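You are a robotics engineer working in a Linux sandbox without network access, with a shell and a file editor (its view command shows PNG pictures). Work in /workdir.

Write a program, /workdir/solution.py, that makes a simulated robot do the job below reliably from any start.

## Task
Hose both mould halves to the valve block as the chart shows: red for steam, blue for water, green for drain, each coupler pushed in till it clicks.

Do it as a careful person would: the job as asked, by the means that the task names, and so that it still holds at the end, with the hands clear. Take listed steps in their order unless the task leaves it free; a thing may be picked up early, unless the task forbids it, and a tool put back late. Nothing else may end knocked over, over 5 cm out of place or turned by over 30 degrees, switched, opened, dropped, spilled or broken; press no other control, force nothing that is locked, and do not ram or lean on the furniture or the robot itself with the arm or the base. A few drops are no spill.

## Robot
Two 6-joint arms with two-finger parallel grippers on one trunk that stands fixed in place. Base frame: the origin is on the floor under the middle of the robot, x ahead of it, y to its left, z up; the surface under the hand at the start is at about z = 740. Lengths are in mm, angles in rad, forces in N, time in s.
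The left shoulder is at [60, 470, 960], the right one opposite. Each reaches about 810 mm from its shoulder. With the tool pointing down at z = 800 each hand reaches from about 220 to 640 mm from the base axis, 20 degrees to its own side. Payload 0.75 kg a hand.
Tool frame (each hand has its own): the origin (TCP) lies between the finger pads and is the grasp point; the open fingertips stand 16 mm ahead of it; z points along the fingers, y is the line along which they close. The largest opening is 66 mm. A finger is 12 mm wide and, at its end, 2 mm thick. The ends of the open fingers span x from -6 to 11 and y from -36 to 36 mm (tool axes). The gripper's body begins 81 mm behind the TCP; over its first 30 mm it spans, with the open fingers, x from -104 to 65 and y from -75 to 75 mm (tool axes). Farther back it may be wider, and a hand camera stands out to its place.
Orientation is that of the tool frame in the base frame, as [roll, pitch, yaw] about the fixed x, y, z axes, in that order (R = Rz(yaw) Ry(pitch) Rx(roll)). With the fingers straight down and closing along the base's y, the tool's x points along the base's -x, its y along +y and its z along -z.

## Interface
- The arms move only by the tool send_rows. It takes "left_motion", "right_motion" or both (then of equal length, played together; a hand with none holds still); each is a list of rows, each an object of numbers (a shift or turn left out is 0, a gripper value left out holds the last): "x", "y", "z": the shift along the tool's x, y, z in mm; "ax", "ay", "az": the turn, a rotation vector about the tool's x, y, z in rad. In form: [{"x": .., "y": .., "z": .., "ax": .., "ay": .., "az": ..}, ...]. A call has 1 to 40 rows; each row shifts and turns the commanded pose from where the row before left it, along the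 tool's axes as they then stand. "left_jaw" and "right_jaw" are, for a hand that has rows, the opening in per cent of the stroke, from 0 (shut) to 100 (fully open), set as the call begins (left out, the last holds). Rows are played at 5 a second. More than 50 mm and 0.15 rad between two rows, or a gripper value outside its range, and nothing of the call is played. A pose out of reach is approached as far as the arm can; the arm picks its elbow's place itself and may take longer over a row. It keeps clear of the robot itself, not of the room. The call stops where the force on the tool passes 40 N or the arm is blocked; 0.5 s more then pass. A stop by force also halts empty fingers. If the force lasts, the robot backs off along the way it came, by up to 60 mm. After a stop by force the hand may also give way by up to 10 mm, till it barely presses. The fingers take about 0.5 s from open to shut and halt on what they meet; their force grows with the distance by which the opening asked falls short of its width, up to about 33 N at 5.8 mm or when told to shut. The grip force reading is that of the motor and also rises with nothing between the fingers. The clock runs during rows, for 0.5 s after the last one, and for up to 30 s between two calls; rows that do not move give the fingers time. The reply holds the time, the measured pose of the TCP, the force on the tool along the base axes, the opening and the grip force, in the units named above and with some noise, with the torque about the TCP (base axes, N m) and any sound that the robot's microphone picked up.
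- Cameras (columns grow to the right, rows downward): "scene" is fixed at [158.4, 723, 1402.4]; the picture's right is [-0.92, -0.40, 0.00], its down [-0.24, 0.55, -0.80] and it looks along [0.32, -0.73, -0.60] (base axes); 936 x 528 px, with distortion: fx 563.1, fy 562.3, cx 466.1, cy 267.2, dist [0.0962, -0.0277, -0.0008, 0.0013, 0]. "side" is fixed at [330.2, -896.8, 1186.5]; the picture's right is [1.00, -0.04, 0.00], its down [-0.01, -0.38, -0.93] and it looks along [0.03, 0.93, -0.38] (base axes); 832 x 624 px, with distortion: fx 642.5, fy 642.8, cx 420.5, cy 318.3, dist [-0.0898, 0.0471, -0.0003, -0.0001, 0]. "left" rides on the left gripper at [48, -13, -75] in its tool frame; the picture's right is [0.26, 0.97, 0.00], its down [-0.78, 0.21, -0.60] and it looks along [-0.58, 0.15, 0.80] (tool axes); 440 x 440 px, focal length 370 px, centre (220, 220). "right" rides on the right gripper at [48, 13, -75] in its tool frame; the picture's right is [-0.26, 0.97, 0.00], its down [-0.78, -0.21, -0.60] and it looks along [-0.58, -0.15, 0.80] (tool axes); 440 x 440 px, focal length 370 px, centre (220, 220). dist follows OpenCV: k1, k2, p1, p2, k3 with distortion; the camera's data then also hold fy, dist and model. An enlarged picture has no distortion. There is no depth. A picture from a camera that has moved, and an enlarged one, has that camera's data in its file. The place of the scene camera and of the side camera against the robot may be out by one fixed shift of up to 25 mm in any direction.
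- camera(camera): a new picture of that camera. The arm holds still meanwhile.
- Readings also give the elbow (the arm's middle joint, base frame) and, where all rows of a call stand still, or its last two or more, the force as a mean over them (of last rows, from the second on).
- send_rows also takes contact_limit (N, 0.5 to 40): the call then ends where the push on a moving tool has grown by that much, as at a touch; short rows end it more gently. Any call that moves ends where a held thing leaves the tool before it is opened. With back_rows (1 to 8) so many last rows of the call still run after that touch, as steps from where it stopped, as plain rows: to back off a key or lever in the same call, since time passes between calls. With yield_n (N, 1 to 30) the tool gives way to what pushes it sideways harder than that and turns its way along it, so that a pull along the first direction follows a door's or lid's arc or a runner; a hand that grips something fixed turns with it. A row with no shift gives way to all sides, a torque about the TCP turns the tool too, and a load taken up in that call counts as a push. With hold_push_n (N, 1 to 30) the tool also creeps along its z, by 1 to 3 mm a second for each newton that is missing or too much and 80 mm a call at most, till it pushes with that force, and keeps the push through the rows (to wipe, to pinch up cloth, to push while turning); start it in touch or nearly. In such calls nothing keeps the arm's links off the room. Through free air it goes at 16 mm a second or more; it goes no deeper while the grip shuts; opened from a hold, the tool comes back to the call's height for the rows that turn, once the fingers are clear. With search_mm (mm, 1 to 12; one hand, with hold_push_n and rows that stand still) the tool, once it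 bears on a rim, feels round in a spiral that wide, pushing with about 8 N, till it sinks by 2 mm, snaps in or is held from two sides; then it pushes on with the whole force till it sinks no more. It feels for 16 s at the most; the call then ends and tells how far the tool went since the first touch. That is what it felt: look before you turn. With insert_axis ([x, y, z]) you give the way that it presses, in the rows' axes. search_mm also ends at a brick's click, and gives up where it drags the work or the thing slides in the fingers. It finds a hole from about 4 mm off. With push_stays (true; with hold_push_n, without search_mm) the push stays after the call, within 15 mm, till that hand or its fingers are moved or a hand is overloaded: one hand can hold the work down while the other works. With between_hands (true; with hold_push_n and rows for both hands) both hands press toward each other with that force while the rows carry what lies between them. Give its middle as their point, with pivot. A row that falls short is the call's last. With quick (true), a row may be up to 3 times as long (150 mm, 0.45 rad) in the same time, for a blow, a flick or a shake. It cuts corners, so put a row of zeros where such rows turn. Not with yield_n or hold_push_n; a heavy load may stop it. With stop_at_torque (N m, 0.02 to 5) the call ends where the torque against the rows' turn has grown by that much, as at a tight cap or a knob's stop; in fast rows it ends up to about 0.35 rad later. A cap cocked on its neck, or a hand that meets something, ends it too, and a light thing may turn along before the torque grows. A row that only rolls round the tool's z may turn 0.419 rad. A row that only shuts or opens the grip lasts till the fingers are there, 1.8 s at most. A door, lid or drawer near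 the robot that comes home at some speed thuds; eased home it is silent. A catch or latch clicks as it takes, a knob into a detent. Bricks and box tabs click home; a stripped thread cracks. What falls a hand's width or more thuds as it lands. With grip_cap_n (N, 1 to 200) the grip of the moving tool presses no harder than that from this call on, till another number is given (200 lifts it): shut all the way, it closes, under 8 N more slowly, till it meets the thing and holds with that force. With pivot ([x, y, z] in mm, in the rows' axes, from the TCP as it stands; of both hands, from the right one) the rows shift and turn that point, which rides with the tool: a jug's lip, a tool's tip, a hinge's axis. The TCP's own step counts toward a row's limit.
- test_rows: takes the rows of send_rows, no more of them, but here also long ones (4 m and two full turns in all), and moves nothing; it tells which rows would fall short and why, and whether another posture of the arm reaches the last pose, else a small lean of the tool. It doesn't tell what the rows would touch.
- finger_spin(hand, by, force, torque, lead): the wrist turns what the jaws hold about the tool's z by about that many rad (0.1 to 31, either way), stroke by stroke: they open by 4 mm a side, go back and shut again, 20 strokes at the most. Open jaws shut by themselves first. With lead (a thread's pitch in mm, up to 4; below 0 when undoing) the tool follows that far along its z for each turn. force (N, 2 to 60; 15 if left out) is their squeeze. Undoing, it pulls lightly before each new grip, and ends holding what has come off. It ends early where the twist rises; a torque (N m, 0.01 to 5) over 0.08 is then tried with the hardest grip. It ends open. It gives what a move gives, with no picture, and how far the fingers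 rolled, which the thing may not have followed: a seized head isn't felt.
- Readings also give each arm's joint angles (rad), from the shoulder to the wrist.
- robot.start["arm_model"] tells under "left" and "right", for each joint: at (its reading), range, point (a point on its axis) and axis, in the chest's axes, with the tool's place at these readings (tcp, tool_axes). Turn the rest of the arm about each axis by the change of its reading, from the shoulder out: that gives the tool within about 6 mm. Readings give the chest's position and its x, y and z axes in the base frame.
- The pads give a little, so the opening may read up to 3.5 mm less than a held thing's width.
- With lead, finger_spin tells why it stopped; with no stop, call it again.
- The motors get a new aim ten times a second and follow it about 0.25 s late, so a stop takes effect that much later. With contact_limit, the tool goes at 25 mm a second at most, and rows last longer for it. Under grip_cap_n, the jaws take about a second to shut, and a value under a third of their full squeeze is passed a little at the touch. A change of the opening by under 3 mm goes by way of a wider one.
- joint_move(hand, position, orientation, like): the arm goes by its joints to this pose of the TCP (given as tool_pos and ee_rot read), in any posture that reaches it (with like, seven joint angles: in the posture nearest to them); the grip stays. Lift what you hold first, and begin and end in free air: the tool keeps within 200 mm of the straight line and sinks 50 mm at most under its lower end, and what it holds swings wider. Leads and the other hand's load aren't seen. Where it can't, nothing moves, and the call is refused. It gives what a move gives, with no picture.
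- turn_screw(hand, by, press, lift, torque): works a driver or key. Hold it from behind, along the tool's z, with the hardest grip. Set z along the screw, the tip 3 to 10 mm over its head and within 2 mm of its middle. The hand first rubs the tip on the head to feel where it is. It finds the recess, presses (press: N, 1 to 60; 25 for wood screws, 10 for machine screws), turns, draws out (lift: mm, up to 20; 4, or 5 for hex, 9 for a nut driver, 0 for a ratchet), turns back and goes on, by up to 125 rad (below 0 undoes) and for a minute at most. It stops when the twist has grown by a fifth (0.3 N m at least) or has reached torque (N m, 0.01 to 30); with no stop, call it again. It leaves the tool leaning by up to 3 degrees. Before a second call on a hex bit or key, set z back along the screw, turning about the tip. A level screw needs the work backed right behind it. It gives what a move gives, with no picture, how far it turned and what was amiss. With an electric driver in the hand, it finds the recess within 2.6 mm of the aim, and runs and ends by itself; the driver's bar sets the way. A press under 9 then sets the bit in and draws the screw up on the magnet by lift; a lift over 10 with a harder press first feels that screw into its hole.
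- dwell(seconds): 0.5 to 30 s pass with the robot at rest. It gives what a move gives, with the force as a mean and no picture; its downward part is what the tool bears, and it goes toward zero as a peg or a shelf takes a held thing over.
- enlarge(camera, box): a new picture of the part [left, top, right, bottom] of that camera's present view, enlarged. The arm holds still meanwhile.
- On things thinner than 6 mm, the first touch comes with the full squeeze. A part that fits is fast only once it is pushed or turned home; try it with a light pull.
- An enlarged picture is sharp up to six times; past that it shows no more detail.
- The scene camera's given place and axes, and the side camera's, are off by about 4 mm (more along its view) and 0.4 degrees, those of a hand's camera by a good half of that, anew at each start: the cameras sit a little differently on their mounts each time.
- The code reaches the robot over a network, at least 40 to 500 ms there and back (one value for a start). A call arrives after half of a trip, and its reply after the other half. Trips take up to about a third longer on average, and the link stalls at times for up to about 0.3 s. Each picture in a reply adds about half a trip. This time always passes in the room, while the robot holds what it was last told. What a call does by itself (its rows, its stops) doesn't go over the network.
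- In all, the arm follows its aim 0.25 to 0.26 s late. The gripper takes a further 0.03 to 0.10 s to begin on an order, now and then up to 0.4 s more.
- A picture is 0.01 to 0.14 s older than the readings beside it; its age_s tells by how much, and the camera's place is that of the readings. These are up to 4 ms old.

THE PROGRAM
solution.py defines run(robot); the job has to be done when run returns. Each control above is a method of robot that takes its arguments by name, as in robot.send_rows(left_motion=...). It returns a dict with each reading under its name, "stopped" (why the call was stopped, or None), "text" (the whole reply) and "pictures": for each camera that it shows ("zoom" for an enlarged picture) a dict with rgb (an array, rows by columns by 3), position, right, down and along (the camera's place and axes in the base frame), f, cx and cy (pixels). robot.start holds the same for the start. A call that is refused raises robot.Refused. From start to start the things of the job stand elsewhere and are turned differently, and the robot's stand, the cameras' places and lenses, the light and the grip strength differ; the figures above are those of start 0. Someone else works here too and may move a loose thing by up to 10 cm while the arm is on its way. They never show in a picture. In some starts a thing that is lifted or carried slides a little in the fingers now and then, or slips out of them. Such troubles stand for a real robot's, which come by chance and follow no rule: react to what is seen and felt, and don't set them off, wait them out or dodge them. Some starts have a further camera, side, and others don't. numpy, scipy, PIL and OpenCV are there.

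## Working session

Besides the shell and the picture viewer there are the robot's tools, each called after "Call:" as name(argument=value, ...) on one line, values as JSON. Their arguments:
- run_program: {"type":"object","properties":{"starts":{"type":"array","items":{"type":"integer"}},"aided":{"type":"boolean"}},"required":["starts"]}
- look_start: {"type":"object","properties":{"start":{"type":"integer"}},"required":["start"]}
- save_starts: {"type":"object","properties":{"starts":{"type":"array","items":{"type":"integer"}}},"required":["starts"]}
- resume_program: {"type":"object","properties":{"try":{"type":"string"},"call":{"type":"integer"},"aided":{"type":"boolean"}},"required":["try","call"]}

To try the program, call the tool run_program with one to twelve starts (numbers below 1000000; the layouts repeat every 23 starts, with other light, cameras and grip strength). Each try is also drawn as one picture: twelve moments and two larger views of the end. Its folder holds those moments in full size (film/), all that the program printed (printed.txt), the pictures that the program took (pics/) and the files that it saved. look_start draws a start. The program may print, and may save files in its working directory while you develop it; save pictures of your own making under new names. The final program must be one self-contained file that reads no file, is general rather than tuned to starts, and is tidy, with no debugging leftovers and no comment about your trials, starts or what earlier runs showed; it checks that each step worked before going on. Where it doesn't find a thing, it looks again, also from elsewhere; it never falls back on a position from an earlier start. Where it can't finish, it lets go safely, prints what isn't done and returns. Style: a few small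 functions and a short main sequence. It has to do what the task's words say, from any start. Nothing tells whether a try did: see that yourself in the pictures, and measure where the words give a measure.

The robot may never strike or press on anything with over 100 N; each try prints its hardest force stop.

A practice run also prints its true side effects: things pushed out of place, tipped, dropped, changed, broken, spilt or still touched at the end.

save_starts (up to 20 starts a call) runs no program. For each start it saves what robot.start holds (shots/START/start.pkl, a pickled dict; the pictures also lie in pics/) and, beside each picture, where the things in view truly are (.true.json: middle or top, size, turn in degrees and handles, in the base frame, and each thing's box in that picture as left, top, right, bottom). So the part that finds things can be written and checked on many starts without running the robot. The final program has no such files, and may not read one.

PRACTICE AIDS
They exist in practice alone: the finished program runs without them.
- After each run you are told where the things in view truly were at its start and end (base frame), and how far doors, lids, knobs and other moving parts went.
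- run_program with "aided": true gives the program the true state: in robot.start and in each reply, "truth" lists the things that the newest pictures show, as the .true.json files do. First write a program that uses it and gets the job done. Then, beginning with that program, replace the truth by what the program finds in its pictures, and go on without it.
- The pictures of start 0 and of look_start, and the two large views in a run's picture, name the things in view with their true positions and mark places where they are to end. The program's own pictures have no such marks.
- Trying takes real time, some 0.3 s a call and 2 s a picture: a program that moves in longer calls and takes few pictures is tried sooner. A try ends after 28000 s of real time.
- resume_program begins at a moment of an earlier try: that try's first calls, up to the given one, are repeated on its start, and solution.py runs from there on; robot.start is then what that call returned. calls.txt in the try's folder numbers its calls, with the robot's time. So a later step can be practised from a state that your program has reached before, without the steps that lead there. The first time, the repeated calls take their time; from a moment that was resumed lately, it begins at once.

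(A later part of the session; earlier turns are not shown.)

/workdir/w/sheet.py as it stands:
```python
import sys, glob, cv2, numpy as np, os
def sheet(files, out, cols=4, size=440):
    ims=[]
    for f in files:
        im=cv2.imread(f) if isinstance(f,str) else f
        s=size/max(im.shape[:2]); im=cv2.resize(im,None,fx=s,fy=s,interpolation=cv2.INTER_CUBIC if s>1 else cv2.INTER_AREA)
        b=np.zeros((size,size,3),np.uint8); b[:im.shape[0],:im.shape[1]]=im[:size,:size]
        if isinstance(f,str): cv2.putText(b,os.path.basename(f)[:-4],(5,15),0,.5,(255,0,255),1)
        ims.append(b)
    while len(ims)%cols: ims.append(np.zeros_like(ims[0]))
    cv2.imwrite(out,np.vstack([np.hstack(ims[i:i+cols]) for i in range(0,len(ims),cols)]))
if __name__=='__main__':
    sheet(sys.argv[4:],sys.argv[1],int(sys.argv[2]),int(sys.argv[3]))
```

View /workdir/w/s.jpg

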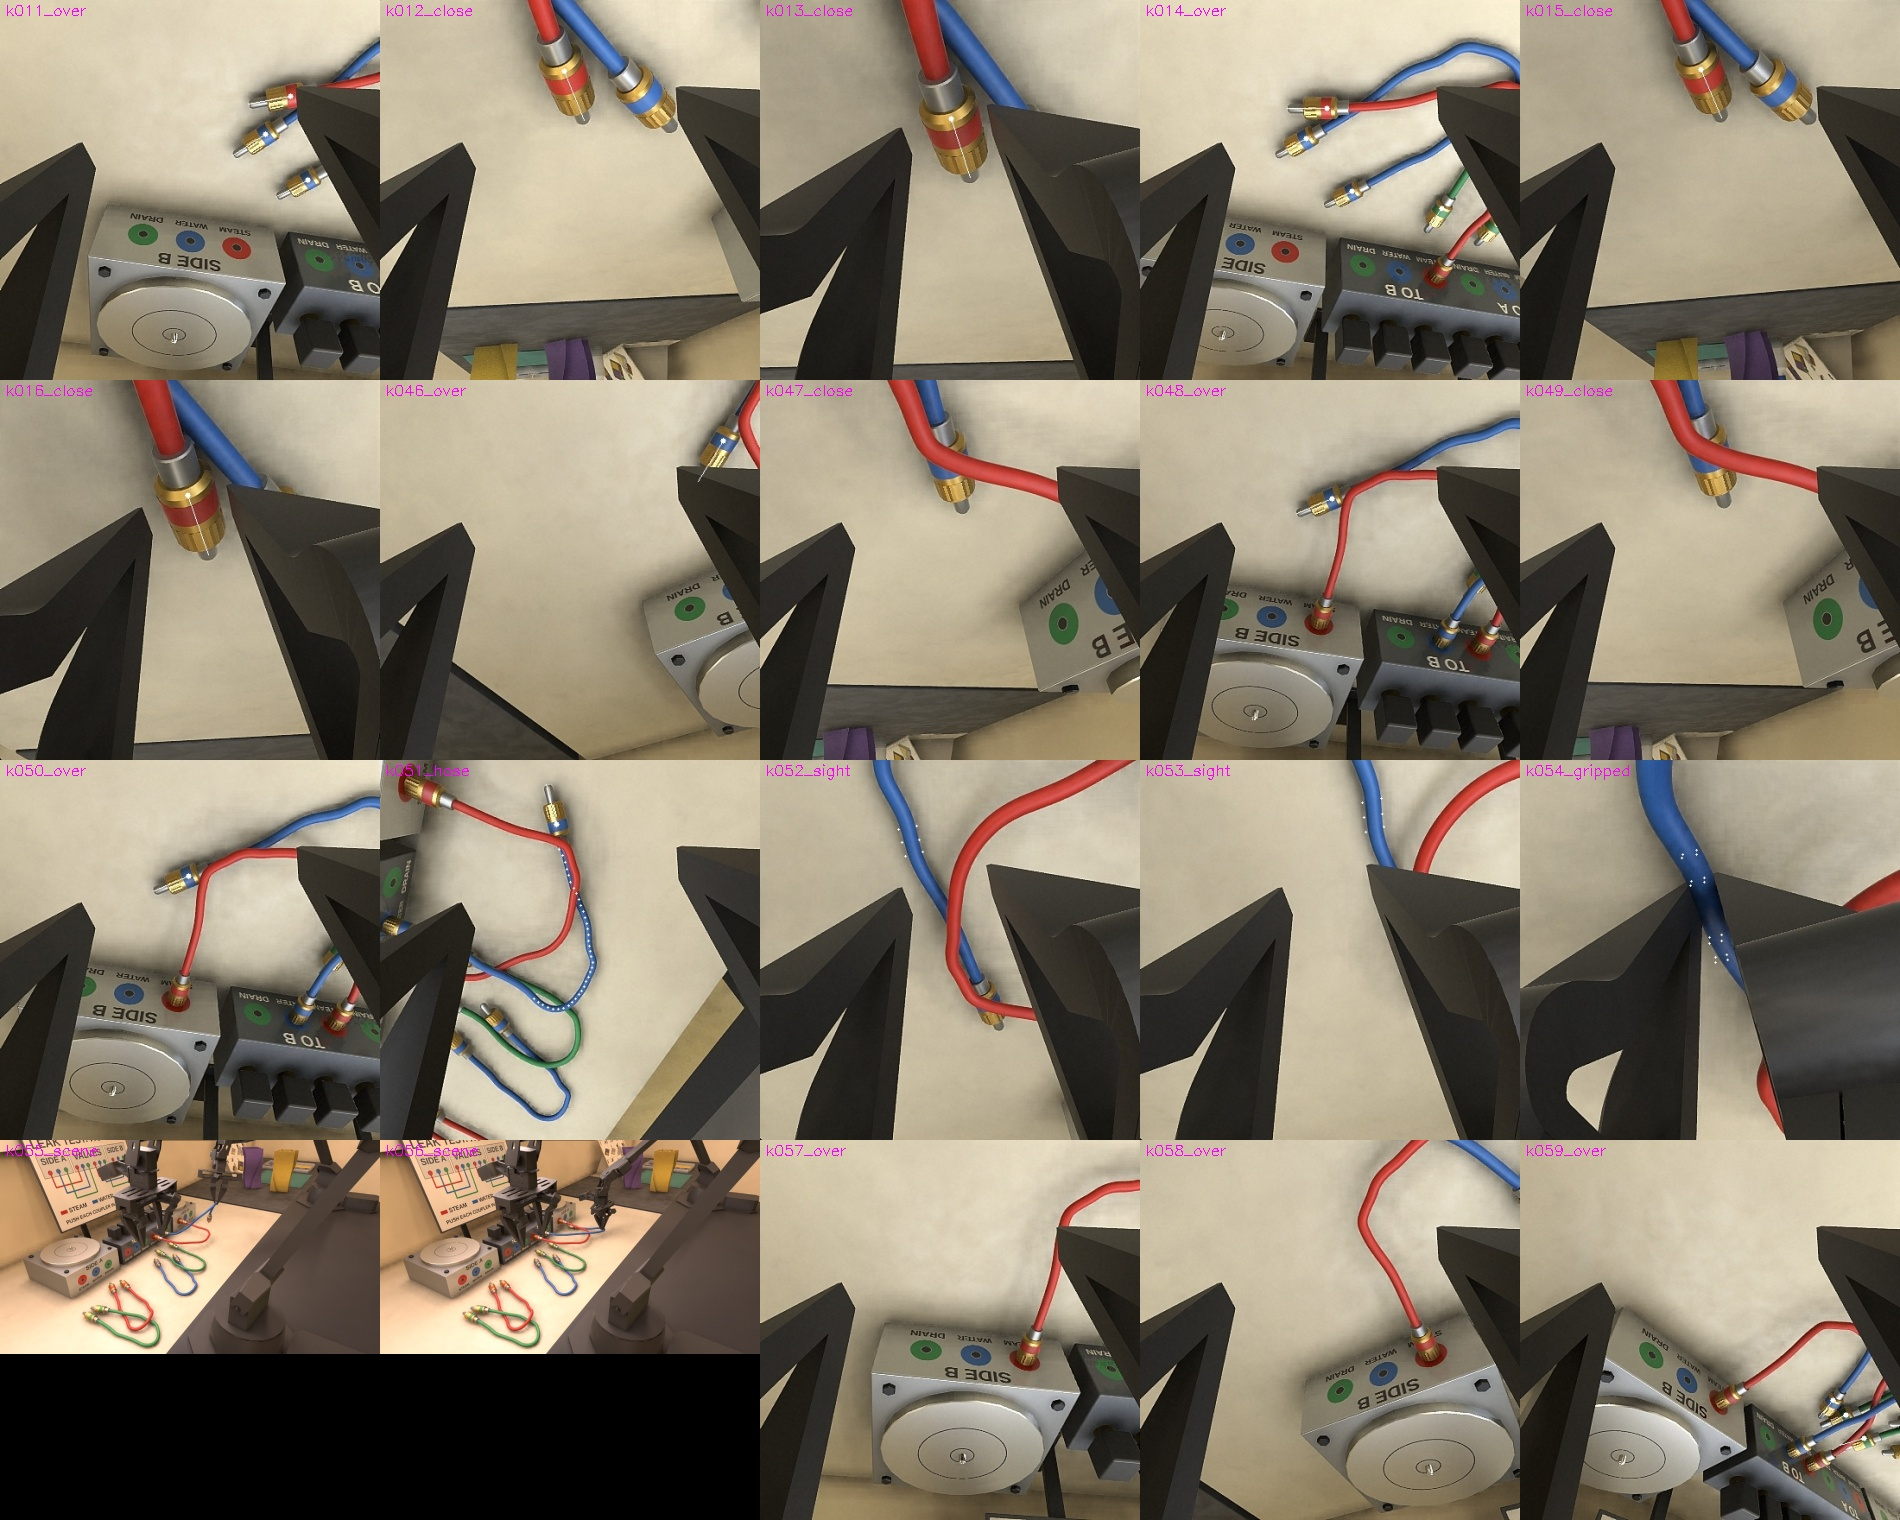

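```bash
cd /workdir && d=runs/026_start202; n=$(grep -n "PIC 54 " $d/log.txt | cut -d: -f1); sed -n "$((n)),$((n+28))p" $d/log.txt | grep -v "   off" | cut -c1-250; grep -A1 "PLAN right 10" $d/log.txt | tail -9 | cut -c1-150; python3 w/sheet.py w/s.jpg 5 380 $d/k06[0-9]* $d/k07[0-2]* $d/k22[89]*
```

```text
PIC 54 gripped
r t 421.20 at [346.5   0.  775.3] lag [  9 -37  -2   1   1   4] F [ 9.5 13.  -4.7] w 6.30
r t 423.00 at [344.1  -1.2 832.8] lag [ 11 -38 -18   8   2  -8] F [ 0.5 -0.5 -6.1] w 6.30
r t 424.70 at [343.6  -1.2 886.8] lag [ 12 -39 -27   7   7  -8] F [ 2.  -0.7 -6.4] w 6.30
r t 426.40 at [358.5  -1.8 936.5] lag [ 13 -43 -11  15   2 -10] F [12.  15.5 -2.5] w 6.30
PIC 55 scene
r t 429.80 at [ 451.4 -121.4  918.1] lag [-11 -40  -6  -9  11 -10] F [11.1 11.8 -3.1] w 6.30
r t 431.40 at [ 447.1 -150.3  871.9] lag [-19 -44   9 -16  -1  -6] F [12.  15.1 -4. ] w 6.30
r t 432.90 at [ 418.7 -150.6  849.3] lag [ -6 -34   5 -15   8   5] F [12.8 14.1 -4.8] w 6.30
r t 434.50 at [ 400.1 -146.5  814.9] lag [-2 -2  9 -6 11 -1] F [5.3 7.2 3.4] w 6.60
r t 435.90 at [ 391.5 -143.4  774.7] lag [ 2  3 10 -2 14 -8] F [8.  8.7 2.7] w 6.60
PIC 56 scene
r t 439.10 at [ 391.6 -139.1  774.3] lag [   1 -224  -94  -20  321   -6] F [-3.  -2.3 -0.3] w 30.40 right hand out of reach, approached as far as the arm can: row 1 (row 1: the arm can't take that pose from this posture; short by 0.0 mm and 0.07 rad)
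RESYNC
RESET [ 0. -7. -1. -1.  6.  1.]
r t 442.60 at [ 349.4 -144.8  880. ] lag [  6 -30 -19   0   5  -5] F [-0.5 -0.6 -4.9] w 66.10
r t 444.50 at [ 410.2 -178.6  949. ] lag [ -3 -25 -21   3  -1  -4] F [-1.4 -1.  -3.8] w 66.10
--
PLAN right 10 <B [485.1  44.1 749.5] [0.88, 0.48, 0.0] q0.40> 0.55 [0, 0.15, -0.15, 0.30] True 1.33
STATE 1 True [0.12] [-85.99 -84.45 749.5 ] True 1
--
PLAN right 10 <B [475.   21.6 749.5] [0.99, 0.13, 0.0] q0.58> 0.45 [0, 0.15, 0.30] True 4.50
STATE 0 True [0.09] [ -95.92 -107.06  749.5 ] False 0
--
PLAN right 10 <B [ 451.9 -100.2  749.5] [0.81, -0.58, 0.0] q0.52> 0.35 [0, 0.15, -0.15, 0.30] True 0.38
STATE 1 True [0.00] [-117.66 -229.09  749.5 ] True 1
```

View /workdir/w/s.jpg

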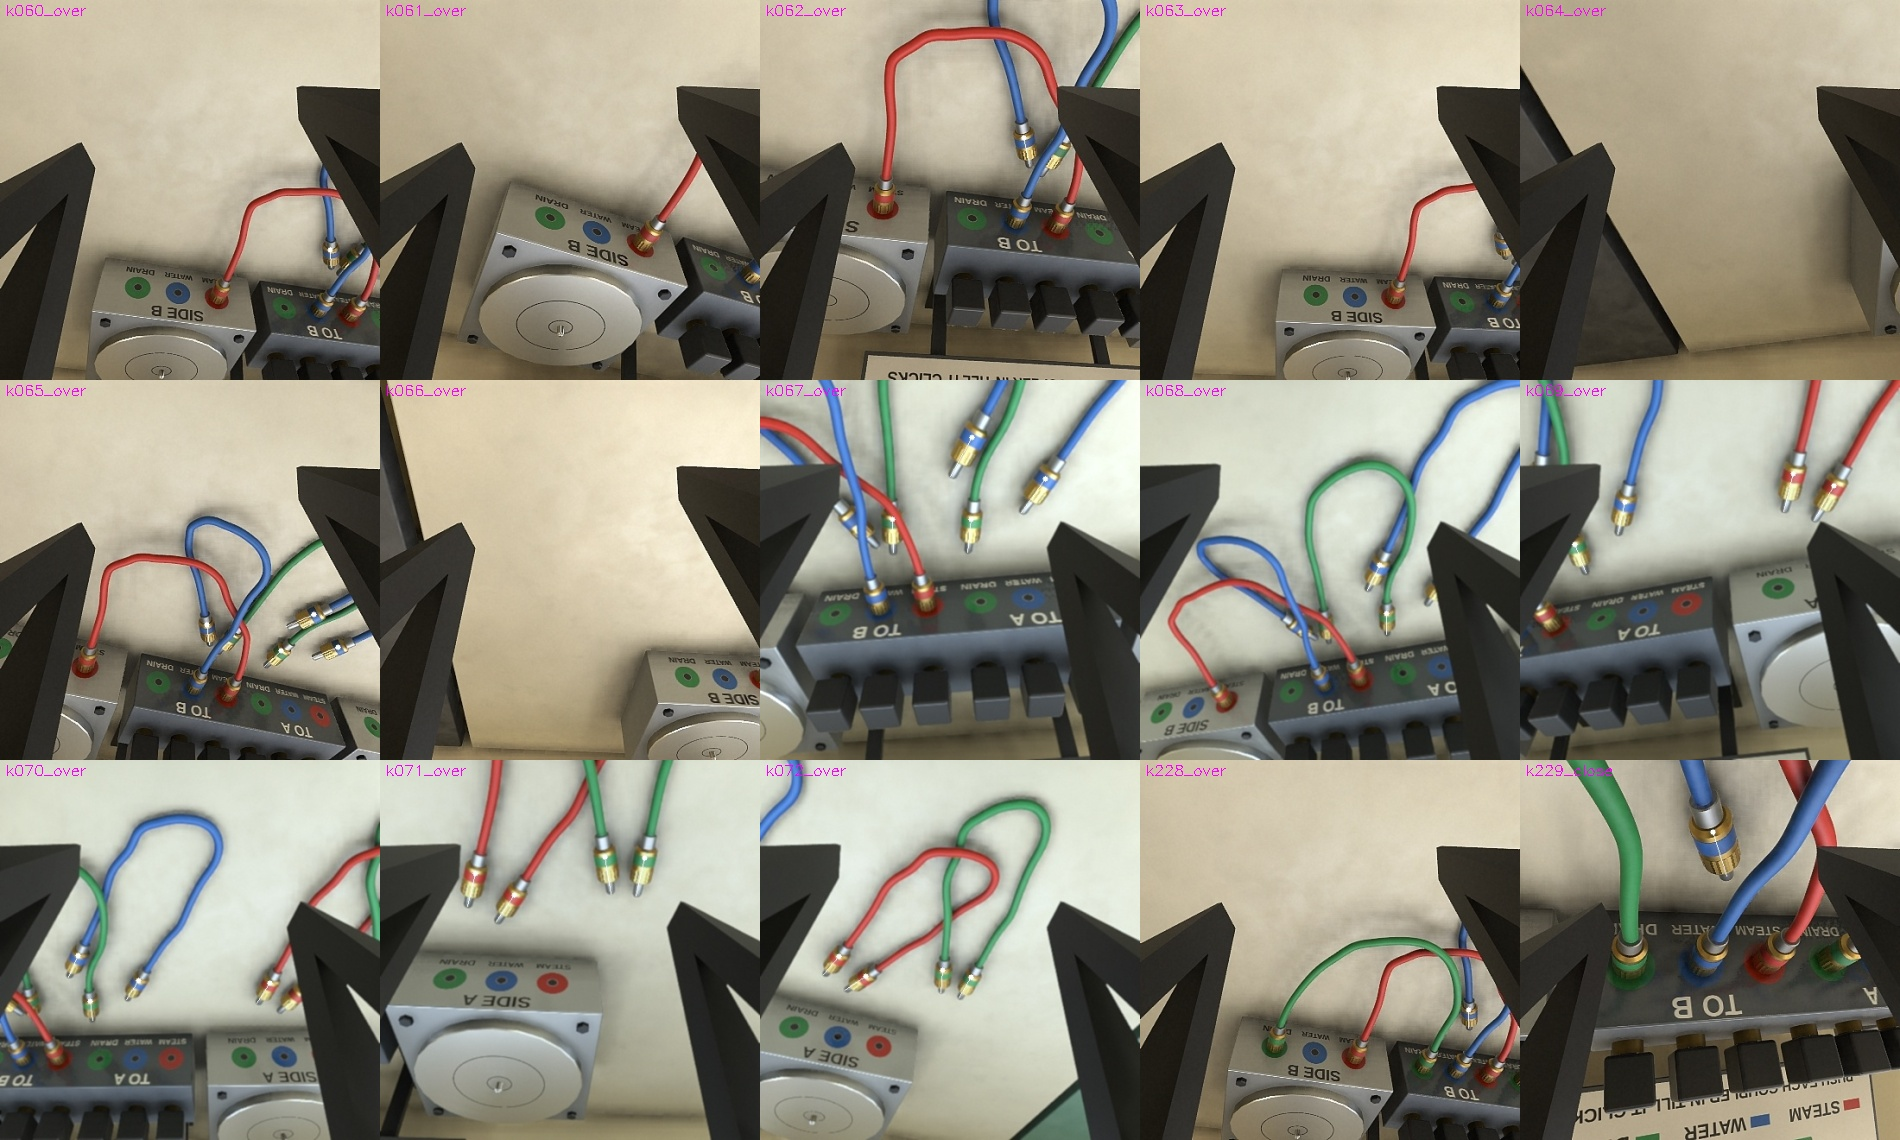

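```bash
cd /workdir && wc -l src/*.py && cat src/a_core.py
```

```text
  512 src/a_core.py
  108 src/b_bench.py
  702 src/c_skills.py
  128 src/d_main.py
   27 src/debug.py
   26 src/x_exp.py
 1503 total
"""Hose both mould halves to the valve block, colour to colour, each coupler pushed in till it clicks.

The row of ports serves as a calibration target for both arms and their cameras. All poses are
4 x 4 matrices in the true base frame; lengths are in mm, angles in rad, forces in N.
"""
from collections import namedtuple
from contextlib import suppress

import cv2
import numpy as np
from scipy import ndimage
from scipy.optimize import least_squares
from scipy.spatial.transform import Rotation

UP = np.array([0., 0., 1.])
TABLE = 740.
AXIS_Z = TABLE + 9.5                 # height of a lying coupler's axis
HOSE_Z = TABLE + 5.
PORT_Z = TABLE + 40.
OWN, PLAIN, RED, BLUE, GREEN, BRASS, UNSEEN = range(-1, 6)
COLOUR_NAMES = {RED: 'red', BLUE: 'blue', GREEN: 'green'}
HUES = np.array([[0, 0, 0], [.82, -.41, -.41], [-.62, -.15, .77], [-.68, .73, -.05], [.56, .23, -.79]])

# The twelve ports from left to right: mould A, valves to A, valves to B, mould B.
PORT_ALONG = np.array([310, 260, 210, 118, 72, 26, -26, -72, -118, -210, -260, -310.])
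PORT_COLOUR = np.array([RED, BLUE, GREEN] * 4)
PORT_BLOCK = np.array([0] * 3 + [1] * 6 + [2] * 3)
GROUP_NAMES = ('mould A', 'valve to A', 'valve to B', 'mould B')
DISC_RADIUS = 15.5
HOSE_ORDER = ((6, 9), (7, 10), (8, 11), (2, 5), (1, 4), (0, 3))    # the two ports of each hose, inner ones first

# A coupler is measured along its axis from the middle of its colour band.
TIP = 35.5
NIPPLE = 15.
TAIL = 22.
HOSE_LENGTH = 385.
PACE = 7.                            # between the points of a traced hose

STIFFNESS = np.array([100., 350., 390., 50., 140., 10.])   # of the joints, N m / rad
REACH = 585.                         # from shoulder to wrist, with the elbow still bent
WRIST = 200.                         # from wrist to TCP

PAD = np.array([0., 0., 8.])         # middle of the grip, in the hand's frame
CHANCE = np.random.default_rng(0)
STILL = [{'x': 0.}]                  # a row that does not move

Part = namedtuple('Part', 'colour at axis quality')


class Trouble(Exception):
    """A step did not work and has to be begun anew."""


# ---------------------------------------------------------------- geometry

def unit(v):
    return v / np.linalg.norm(v, axis=-1, keepdims=True)


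def norm(v):
    return np.linalg.norm(v, axis=-1)


def direction(yaw, tilt=0.):
    return np.stack([np.cos(yaw) * np.cos(tilt), np.sin(yaw) * np.cos(tilt), np.sin(tilt) + 0 * yaw], -1)


def bearing(v):
    return np.arctan2(v[..., 1], v[..., 0])


def wrapped(angle):
    return (angle + np.pi) % (2 * np.pi) - np.pi


def across(axis):
    """The level direction to the left of an axis, and the one above it."""
    left = unit(np.cross(UP, axis))
    return left, np.cross(axis, left)


def grid(*ranges):
    return np.stack(np.meshgrid(*ranges, indexing='ij'), -1).reshape(-1, len(ranges))


def pose(position, axes):
    T = np.eye(4)
    T[:3, :3], T[:3, 3] = axes, position
    return T


def mapped(T, points):
    """Points given in a pose's own frame."""
    return points @ T[:3, :3].T + T[:3, 3]


def shifted(T, by):
    return pose(T[:3, 3] + by, T[:3, :3])


def backed(T, by):
    """The hand drawn back along its fingers."""
    return shifted(T, -by * T[:3, 2])


def turn(rotvec):
    return Rotation.from_rotvec(rotvec).as_matrix()


def difference(T, start):
    """Shift and rotation vector that lead from one pose to another."""
    spin = Rotation.from_matrix(T[..., :3, :3] @ np.swapaxes(start[..., :3, :3], -1, -2))
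    return np.concatenate([T[..., :3, 3] - start[..., :3, 3], spin.as_rotvec()], -1)


def hand_axes(axis, pitch=0., roll=0.):
    """Fingers down astride an axis and looking along it, then leaning back and to the right."""
    left, up = across(axis)
    return turn(roll * axis) @ turn(-pitch * left) @ np.column_stack([-axis, left, -up])


# ---------------------------------------------------------------- pictures

class View:
    """A hand picture with its pixels sorted by colour."""

    def __init__(self, arm, picture):
        self.arm, self.q = arm, arm.q
        self.f, self.centre = picture['f'], np.array([picture['cx'], picture['cy']]) - .5
        self.rgb = picture['rgb']  #D
        self.image = cv2.GaussianBlur(picture['rgb'].astype(np.float32), (0, 0), .9) / np.float32(arm.white)
        lifted = self.image + .04
        a, b = np.log(lifted[..., 0] / lifted[..., 1]), np.log(lifted[..., 2] / lifted[..., 1])
        self.label = np.select(
            [lifted.max(2) < .17, (a > .33) & (b > .05 - .5 * a) & (b > -.3), (b > .25) & (a < -.1),
             (a < -.25) & (b < .05), (b < -.3) & (a > -.05)], [PLAIN, RED, BLUE, GREEN, BRASS], PLAIN).astype(np.uint8)
        self.place()

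    def place(self):
        T = self.arm.camera_pose(self.q)
        self.eye, self.axes = T[:3, 3], T[:3, :3]

    def pixel(self, points):
        seen = (points - self.eye) @ self.axes
        return seen[..., :2] / np.maximum(seen[..., 2:], 1) * self.f + self.centre

    def ray(self, pixels):
        flat = (pixels - self.centre) / self.f
        return unit(np.concatenate([flat, np.ones_like(flat[..., :1])], -1) @ self.axes.T)

    def on_level(self, pixels, z):
        ray = self.ray(pixels)
        return self.eye + ray * (z - self.eye[2]) / np.minimum(ray[..., 2:], -1e-3)

    def colours(self, pixels):
        return ndimage.map_coordinates(self.label, [pixels[..., 1], pixels[..., 0]], order=0, cval=UNSEEN)

    def paint(self, path, radius, label):
        """Sort the pixels of a rod anew."""
        for start, end in zip(path, path[1:]):
            ends = self.pixel(np.array([start, end])).astype(int).tolist()
            cv2.line(self.label, *ends, label, int(2 * radius * self.f / norm(end - self.eye)) + 1)

    def edges(self, pixels, normals, inner, outer, reach):
        """Where the colour turns from inner to outer along each normal, and whether it does."""
        steps = np.linspace(-reach, reach, 2 * int(max(8, 2 * reach)) + 1)
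        lines = pixels[:, None] + steps[:, None] * normals[:, None]
        hue = unit(HUES[inner] - HUES[outer])
        where = [lines[..., 1], lines[..., 0]]
        profile = sum(hue[:, k, None] * ndimage.map_coordinates(self.image[..., k], where, order=1) for k in range(3))
        slope = -np.gradient(profile, steps, axis=1)
        peak, top = slope.argmax(1), slope.max(1)
        weight = np.maximum(slope - .6 * top[:, None], 0) * (abs(steps - steps[peak, None]) < 3)
        found = pixels + normals * (weight @ steps / (weight.sum(1) + 1e-9))[:, None]
        inside = ((found > 4) & (found < len(self.label) - 4)).all(1)
        good = (top > .008) & (peak > 0) & (peak < len(steps) - 1) & inside
        return found, good & (self.colours(found - 3 * normals) == inner) & (self.colours(found + 3 * normals) == outer)


def surface(at, axis, eye, along, around, radius):
    """Points and normals on round parts; `around` runs from -1 to 1 over the side that the eye sees."""
    at, axis = at[..., None, :], axis[..., None, :]
    left, up = across(axis)
    x, y = ((eye - at) * up).sum(-1), ((eye - at) * left).sum(-1)
    angle = np.arctan2(y, x) + around * np.arccos(np.minimum(radius / np.hypot(x, y), .9))
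    normal = np.cos(angle)[..., None] * up + np.sin(angle)[..., None] * left
    return at + along[:, None] * axis + radius[:, None] * normal, normal


# Outline points of a coupler: along, around, radius, outward way along the axis (0 on the flanks),
# inner and outer colour.
COUPLER_OUTLINE = np.array(
    [(s, t, 9.5, way, inner, outer) for t in np.linspace(-.8, .8, 17)
     for s, way, inner, outer in ((-4.5, -1, OWN, BRASS), (4.5, 1, OWN, BRASS), (19., 1, BRASS, PLAIN))]
    + [(s, t, 9.5, 0, OWN, PLAIN) for t in (-1, 1) for s in np.linspace(-3, 3, 5)]
    + [(s, t, 9.5, 0, BRASS, PLAIN) for t in (-1, 1) for s in np.linspace(9.5, 17, 6)]
    + [(s, t, 9.35, 0, BRASS, PLAIN) for t in (-1, 1) for s in (-6.5, -5.5, 5.5, 6.8)]).T

# What a coupler looks like: along, around, radius, colour, weight (below 0 where it must not show).
COUPLER_PATTERN = np.array(
    [(s, t, 9.4, colour, weight) for t in np.linspace(-.66, .66, 5) for s, colour, weight in
     ((-2, OWN, .033), (2, OWN, .033), (-6.5, BRASS, .02), (7.5, BRASS, .028), (12, BRASS, .028), (16.5, BRASS, .028))]
    + [(s, t, 5., OWN, .025) for t in (-.4, 0, .4) for s in (-28, -35)]
    + [(s, t, 14., colour, -.04) for t in (-1, 1) for s, colour in ((-2, OWN), (2, OWN), (7, BRASS), (15, BRASS))]
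    + [(24, t, 8., BRASS, -.03) for t in (-.7, 0, .7)]).T


def coupler_outline(colour, at, axis, eye):
    along, around, radius, way, inner, outer = COUPLER_OUTLINE
    points, normal = surface(at, axis, eye, along, around, radius)
    rim = way[:, None] != 0
    return (points, np.where(rim, np.cross(axis, normal), axis), np.where(rim, way[:, None] * axis, normal),
            np.where(inner == OWN, colour, inner).astype(int), outer.astype(int))


def disc_outline(colour, at, axis, eye):
    left, up = across(axis)
    angle = np.linspace(0, 2 * np.pi, 72, endpoint=False)[:, None]
    normal = np.cos(angle) * up + np.sin(angle) * left
    return at + DISC_RADIUS * normal, np.cross(axis, normal), normal, np.full(72, colour), np.zeros(72, int)


def fit(view, outline, part, depth_spread, tilt_spread, yaw_spread=.4, reaches=(4, 2.5, 1)):
    """Move a part till its outline lies on the picture's edges; quality is the share that does."""
    ray = unit(part.at - view.eye)
    basis = np.array([*across(ray), ray])
    scale = view.f / norm(part.at - view.eye)
    angles = np.array([np.arctan2(part.axis[1], part.axis[0]), np.arcsin(part.axis[2])])
    prior = (.1 / np.array([10, 10, depth_spread, yaw_spread, tilt_spread])) ** 2

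    def model(x):
        return outline(part.colour, part.at + x[:3] @ basis, direction(*angles + x[3:]), view.eye)

    def misfit(x):
        return ((view.pixel(model(x)[0]) - found) * normals).sum(1)[good] / scale

    x = np.zeros(5)
    for reach in reaches:
        points, tangent, outward, inner, outer = model(x)
        pixels = view.pixel(points)
        normals = unit(view.pixel(points + .1 * tangent) - pixels)[:, ::-1] * [1, -1]
        normals *= np.sign(((view.pixel(points + .1 * outward) - pixels) * normals).sum(1))[:, None]
        found, good = view.edges(pixels, normals, inner, outer, max(2.5, reach * scale))
        if good.sum() < 10:
            return part._replace(quality=0.)
        error = misfit(x)
        slope = np.array([misfit(x + 1e-4 * e) - error for e in np.eye(5)]).T / 1e-4
        step = np.zeros(5)
        for width in np.array([8, 4, 2, 1, 1, 1]) * (.1 * reach + .05):
            weight = 1 / (1 + ((error + slope @ step) / width) ** 2)
            step = -np.linalg.solve(slope.T * weight @ slope + np.diag(prior), slope.T * weight @ error + prior * x)
        x = x + step
    quality = (abs(misfit(x)) < max(.3, .8 / scale)).sum() / len(good)
    view.__dict__.setdefault('fits', []).append((view.pixel(model(x)[0]), found, good, misfit(x)))  #D
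    return Part(part.colour, part.at + x[:3] @ basis, direction(*angles + x[3:]), quality)


def likeness(view, at, axis):
    """How much each pose looks like a red, a blue and a green coupler; what other hoses hide counts a little."""
    along, around, radius, wanted, weight = COUPLER_PATTERN
    seen = view.colours(view.pixel(surface(at, axis, view.eye, along, around, radius)[0]))
    return np.stack([(seen == np.where(wanted == OWN, colour, wanted)) @ weight
                     + ~np.isin(seen, (PLAIN, BRASS, colour)) @ np.maximum(.4 * weight, 0)
                     for colour in COLOUR_NAMES], -1)


def find_discs(view):
    """Ports: colour discs round a dark hole."""
    for colour in COLOUR_NAMES:
        contours, tree = cv2.findContours(np.uint8(view.label == colour), cv2.RETR_CCOMP, cv2.CHAIN_APPROX_NONE)
        for hole, (_, _, _, parent) in zip(contours, tree[0] if contours else []):
            if parent < 0 or len(hole) < 8 or not .04 < cv2.contourArea(hole) / cv2.contourArea(contours[parent]) < .3:
                continue
            ray = view.ray(hole[:, 0].mean(0))
            depth = view.f * DISC_RADIUS / cv2.minEnclosingCircle(contours[parent])[1]
            guess = Part(colour, view.eye + ray * depth / (ray @ view.axes[:, 2]), direction(0), 0)
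            disc = fit(view, disc_outline, guess, 30, .1, .2)
            if disc.quality > .8 and abs(disc.at[2] - PORT_Z) < 60:
                yield disc


def likeliest(view, colour, at, axes):
    """The middle of those poses that look most like a coupler of this colour."""
    scores = likeness(view, at, axes)[:, colour - RED]
    weight = np.maximum(scores - scores.max() + .06, 0)
    return Part(colour, weight @ at / weight.sum(), unit(weight @ axes), scores.max())


def find_couplers(view, level=AXIS_Z):
    """Couplers at about this height: a colour band between brass, the longer piece towards the nipple."""
    pixels = np.dstack(np.indices(view.label.shape)[::-1])
    pixel_size = norm(view.on_level(pixels, level) - view.eye) / view.f
    near = [cv2.distanceTransform(np.uint8(~np.isin(view.label, colours)), cv2.DIST_L2, 3) * pixel_size < 8
            for colours in (BRASS, list(COLOUR_NAMES))]
    spots = view.on_level(pixels[near[0] & near[1] & (pixel_size < 1.6)], level)[:, :2]
    spots = 3 * np.unique((spots / 3).round(), axis=0)
    yaws = np.tile(np.arange(0, 2 * np.pi, np.pi / 12), len(spots))
    at = np.repeat(np.column_stack([spots, np.full(len(spots), level)]), 24, 0)
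    scores, found = likeness(view, at, direction(yaws)), []
    nudges = grid(np.arange(-3, 4), np.arange(-3, 4), [0], np.arange(-.3, .31, .075))
    while len(scores) and scores.max() > .42:
        best, colour = np.unravel_index(scores.argmax(), scores.shape)
        guess = likeliest(view, colour + RED, at[best] + nudges[:, :3], direction(yaws[best] + nudges[:, 3]))
        part = fit(view, coupler_outline, guess, 10, .15)
        if part.quality < .5:
            part = fit(view, coupler_outline, guess, .03, .002, .02, (2, 1))
        score = max(guess.quality, likeness(view, part.at, part.axis)[colour])
        view.__dict__.setdefault('notes', []).append((guess, scores.max(), part, score))  #D
        if score > max(.58, .9 - part.quality):
            found.append(part)
        scores[norm(at + 5 * direction(yaws) - guess.at - 5 * guess.axis) < 16] = 0
    return found


def trace(view, part):
    """The first two thirds of the hose behind a coupler, followed under other hoses too."""
    inside = cv2.distanceTransform(np.uint8(view.label == part.colour), cv2.DIST_L2, 3)
    start = view.on_level(view.pixel(part.at - TAIL * part.axis), HOSE_Z)
    paths = (start + np.outer((-4, 0, 4), across(part.axis)[0]))[:, None]
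    yaws, scores = np.full(3, bearing(-part.axis)), np.zeros(3)
    for _ in range(int(.67 * HOSE_LENGTH / PACE)):
        parent, bend = np.repeat(np.arange(len(paths)), 9), np.tile(np.linspace(-.4, .4, 9), len(paths))
        yaws = yaws[parent] + bend
        ends = paths[parent, -1] + PACE * direction(yaws)
        pixels = view.pixel(ends)
        middle = np.minimum(ndimage.map_coordinates(inside, pixels.T[::-1], order=1) / 5, 1)
        scores = scores[parent] + middle - .7 * (view.colours(pixels) == PLAIN) - 3 * bend ** 2
        best = np.argsort(-scores)
        best = best[np.sort(np.unique((np.c_[ends, 14 * yaws][best] / 2).round(), axis=0, return_index=True)[1])[:300]]
        paths, yaws, scores = np.concatenate([paths[parent], ends[:, None]], 1)[best], yaws[best], scores[best]
    lost = np.convolve(np.isin(view.colours(view.pixel(paths[0])), (PLAIN, UNSEEN)), np.ones(3))[2:] == 3
    return paths[0][:np.r_[lost, True].argmax()]


def clutter(view, part, T, half_width):
    """Share of the fingers' room in which other hoses or couplers show."""
    points = mapped(T, grid(np.linspace(-9, 13, 5), np.linspace(-half_width, half_width, 9), (16, 4, -8, -20)))
    seen = view.colours(view.pixel(points))
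    own = abs(unit(np.cross(points - view.eye, part.axis)) @ (part.at - view.eye)) < 12
    return ((seen != PLAIN) & ~(own & np.isin(seen, (part.colour, BRASS)))).mean()


# ---------------------------------------------------------------- arms

class Arm:
    """One arm: `q` are its joint readings, `aim` what it was told, `errors` its calibration."""

    def __init__(self, robot, side):
        self.robot, self.side = robot, side
        self.sign = 1 if side == 'left' else -1
        model = robot.start['arm_model'][side]
        self.used = [j for j, (low, high) in enumerate(model['range']) if high > low]
        self.rest = np.array(model['at'])[self.used]
        chest = np.array(robot.start['chest position']).round()
        points = np.array(model['point'])[self.used] + chest
        self.shoulder = points[1]
        self.screws = []
        for axis, point in zip(unit(np.array(model['axis'])[self.used]), points):
            spin = np.cross(np.eye(3), axis)
            self.screws.append(np.block([[spin, -spin @ point[:, None]], [np.zeros(4)]]))
        self.home = pose(model['tcp'] + chest, Rotation.from_matrix(np.transpose(model['tool_axes'])).as_matrix())
        self.errors = np.zeros(12)       # joint offsets, then shift and turn of the camera on its mount
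        self.note(robot.start)
        self.aim = self.q
        picture = robot.start['pictures'][side]
        self.mount = np.linalg.inv(self.forward(self.q)) @ self.picture_pose(picture)
        near = picture['rgb'][:140].reshape(-1, 3).astype(float)
        self.white = np.median(near[near.sum(1) >= np.median(near.sum(1))], 0)
        self.way = np.zeros(6)           # which way each joint last went
        self.drag = np.full(6, .008)     # how far it trails its aim from friction
        self.sag = np.zeros(6)           # and from everything else
        self.held = None                 # the coupler in the fingers, in the hand's frame
        self.parked = False
        self.popped = False              # whether a coupler was heard to leave its port

    @staticmethod
    def picture_pose(picture):
        axes = np.transpose([picture['right'], picture['down'], picture['along']])
        return pose(picture['position'], Rotation.from_matrix(axes).as_matrix())

    def forward(self, q):
        T = self.home
        for j in reversed(range(6)):
            angle, screw = (q - self.rest)[..., j, None, None], self.screws[j]
            T = (np.eye(4) + np.sin(angle) * screw + (1 - np.cos(angle)) * (screw @ screw)) @ T
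        return T

    def jacobian(self, q):
        return difference(self.forward(q + 1e-5 * np.eye(6)), self.forward(q)).T / 1e-5

    def inverse(self, T, q):
        for _ in range(40):
            step = np.linalg.solve(self.jacobian(q), difference(T, self.forward(q)))
            q = q + step / max(1, abs(step).max() / .3)
            if abs(step).max() < 1e-5:
                break
        return q

    def to_wrist(self, T):
        return T[:3, 3] - WRIST * T[:3, 2] - self.shoulder

    def twist(self, T):
        """Roughly the last joint's angle."""
        return wrapped(bearing(-T[:3, 0]) - bearing(self.to_wrist(T)))

    def bend(self, T):
        """Roughly the angle between forearm and hand; near zero the wrist is hard to steer."""
        out = self.to_wrist(T)
        slope = np.arcsin(unit(out)[2]) - np.arccos(min(1, norm(out) / (REACH + 15))) - .03
        return np.arccos(direction(bearing(out), slope) @ T[:3, 2])

    def joints_for(self, T):
        """The readings at which the hand truly has this pose, or comes nearest to it."""
        out = self.to_wrist(T)
        T = shifted(T, unit(out) * min(0, REACH + 12 - norm(out)))
        q = self.inverse(T, np.r_[-bearing(out), self.rest[1:5], self.twist(T)]) - self.errors[:6]
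        q[5] = np.clip(wrapped(q[5]), -3, 3)
        return q

    @property
    def hand(self):
        return self.forward(self.q + self.errors[:6])

    def camera_pose(self, q, errors=None):
        errors = self.errors if errors is None else errors
        return self.forward(q + errors[:6]) @ self.mount @ pose(errors[6:9], turn(errors[9:]))

    def note(self, reply):
        self.read = [reply[self.side + key] for key in ('_tool_pos', '_ee_rot', '_joint angles')]
        position, angles, joints = self.read
        read = pose(position, Rotation.from_euler('xyz', angles).as_matrix())
        self.q = self.inverse(read, np.array(joints)[self.used])
        self.width, self.force = reply[self.side + '_width'], np.array(reply[self.side + '_force'])

    def look(self):
        picture = self.robot.camera(camera=self.side)['pictures'][self.side]
        self.q = self.inverse(self.picture_pose(picture) @ np.linalg.inv(self.mount), self.q)
        return View(self, picture)

    def rows_to(self, goal, step):
        """Rows that turn all joints evenly to these angles, which become the aim."""
        def steps(count):
            path = self.forward(np.linspace(self.aim, goal, count + 1))
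            return difference(np.linalg.inv(path[:-1]) @ path[1:], np.eye(4))

        fine = 30 * steps(30)
        rows = steps(int(max(norm(fine[:, :3]).max() / step, norm(fine[:, 3:]).max() / .14)) + 1)
        self.aim = goal
        return [dict(zip(('x', 'y', 'z', 'ax', 'ay', 'az'), row.tolist())) for row in rows]

    def send(self, rows, jaw=None):
        """Plays the rows; returns the reply's text, and why they were not played out, if so."""
        options = {} if jaw is None else {self.side + '_jaw': min(100., jaw / .66)}
        self.parked = False
        for first in range(0, len(rows), 40):
            reply = self.robot.send_rows(**{self.side + '_motion': rows[first:first + 40]}, **options)
            self.note(reply)
            log_reply(self, reply)  #D
            self.popped |= 'pop' in reply['text']
            stop = reply['stopped'] or 'out of reach' in reply['text'] and 'out of reach'
            if stop:
                break
        if reply['stopped']:
            self.drop_aim()
        elif stop:
            self.reset_aim()
        return reply['text'], stop

    def drop_aim(self):
        """The robot has given up its aim and holds the pose that it has."""
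        log('RESYNC')  #D
        self.aim, self.sag = self.q, np.zeros(6)

    def reset_aim(self):
        """The robot's aim is not known, so it is told outright to hold the pose that it has."""
        position, angles, joints = self.read
        self.drop_aim()
        with suppress(self.robot.Refused):
            self.note(self.robot.joint_move(hand=self.side, position=position, orientation=angles, like=joints))
            log('RESET', (1e3 * (self.aim - self.q)).round())  #D

    def move(self, *poses, step=45., jaw=None, before=0, after=0, touching=False):
        """Through these poses, aiming ahead by as much as the joints trail; returns how far the hand is short."""
        rows, goal, way = STILL * before, self.q, self.way
        for T in poses:
            start, goal = goal, self.joints_for(T)
            self.way = np.where(abs(goal - start) > .001, np.sign(goal - start), self.way)
            rows += self.rows_to(goal + self.sag + self.way * self.drag, step)
        _, stop = self.send(rows + STILL * after, jaw)
        log_move(self, poses[-1], start, goal, way)  #D
        if self.held and self.width < 12:
            self.held = None
            raise Trouble('the coupler slipped out of the fingers')
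        if stop:
            raise Trouble('a move was stopped')
        if norm((self.forward(self.aim) - self.forward(self.q))[:3, 3]) > 48 and norm(self.force) < 12:
            self.drop_aim()
        elif not touching and abs(self.aim - self.q)[[1, 2, 4]].max() > .085:
            self.reset_aim()
        elif not touching:
            reversed_ = (self.way == -way) * (abs(goal - start) > .03)
            self.drag = np.clip(self.drag + .1 * (goal - self.q) * self.way * reversed_, .002, .02)
            self.sag = np.clip(self.aim - self.q - self.way * self.drag, -.045, .045)
        return norm((self.forward(goal) - self.forward(self.q))[:3, 3])

    def pull(self, *poses, **options):
        """Move what is held, but do not force a hose that holds the hand back."""
        if self.move(*poses, **options) > 20 or norm(self.force) > 22.5 or self.force[2] < -16:
            raise Trouble('the hose is caught')

    def grip(self, jaw):
        self.send(STILL * 2, jaw)
```

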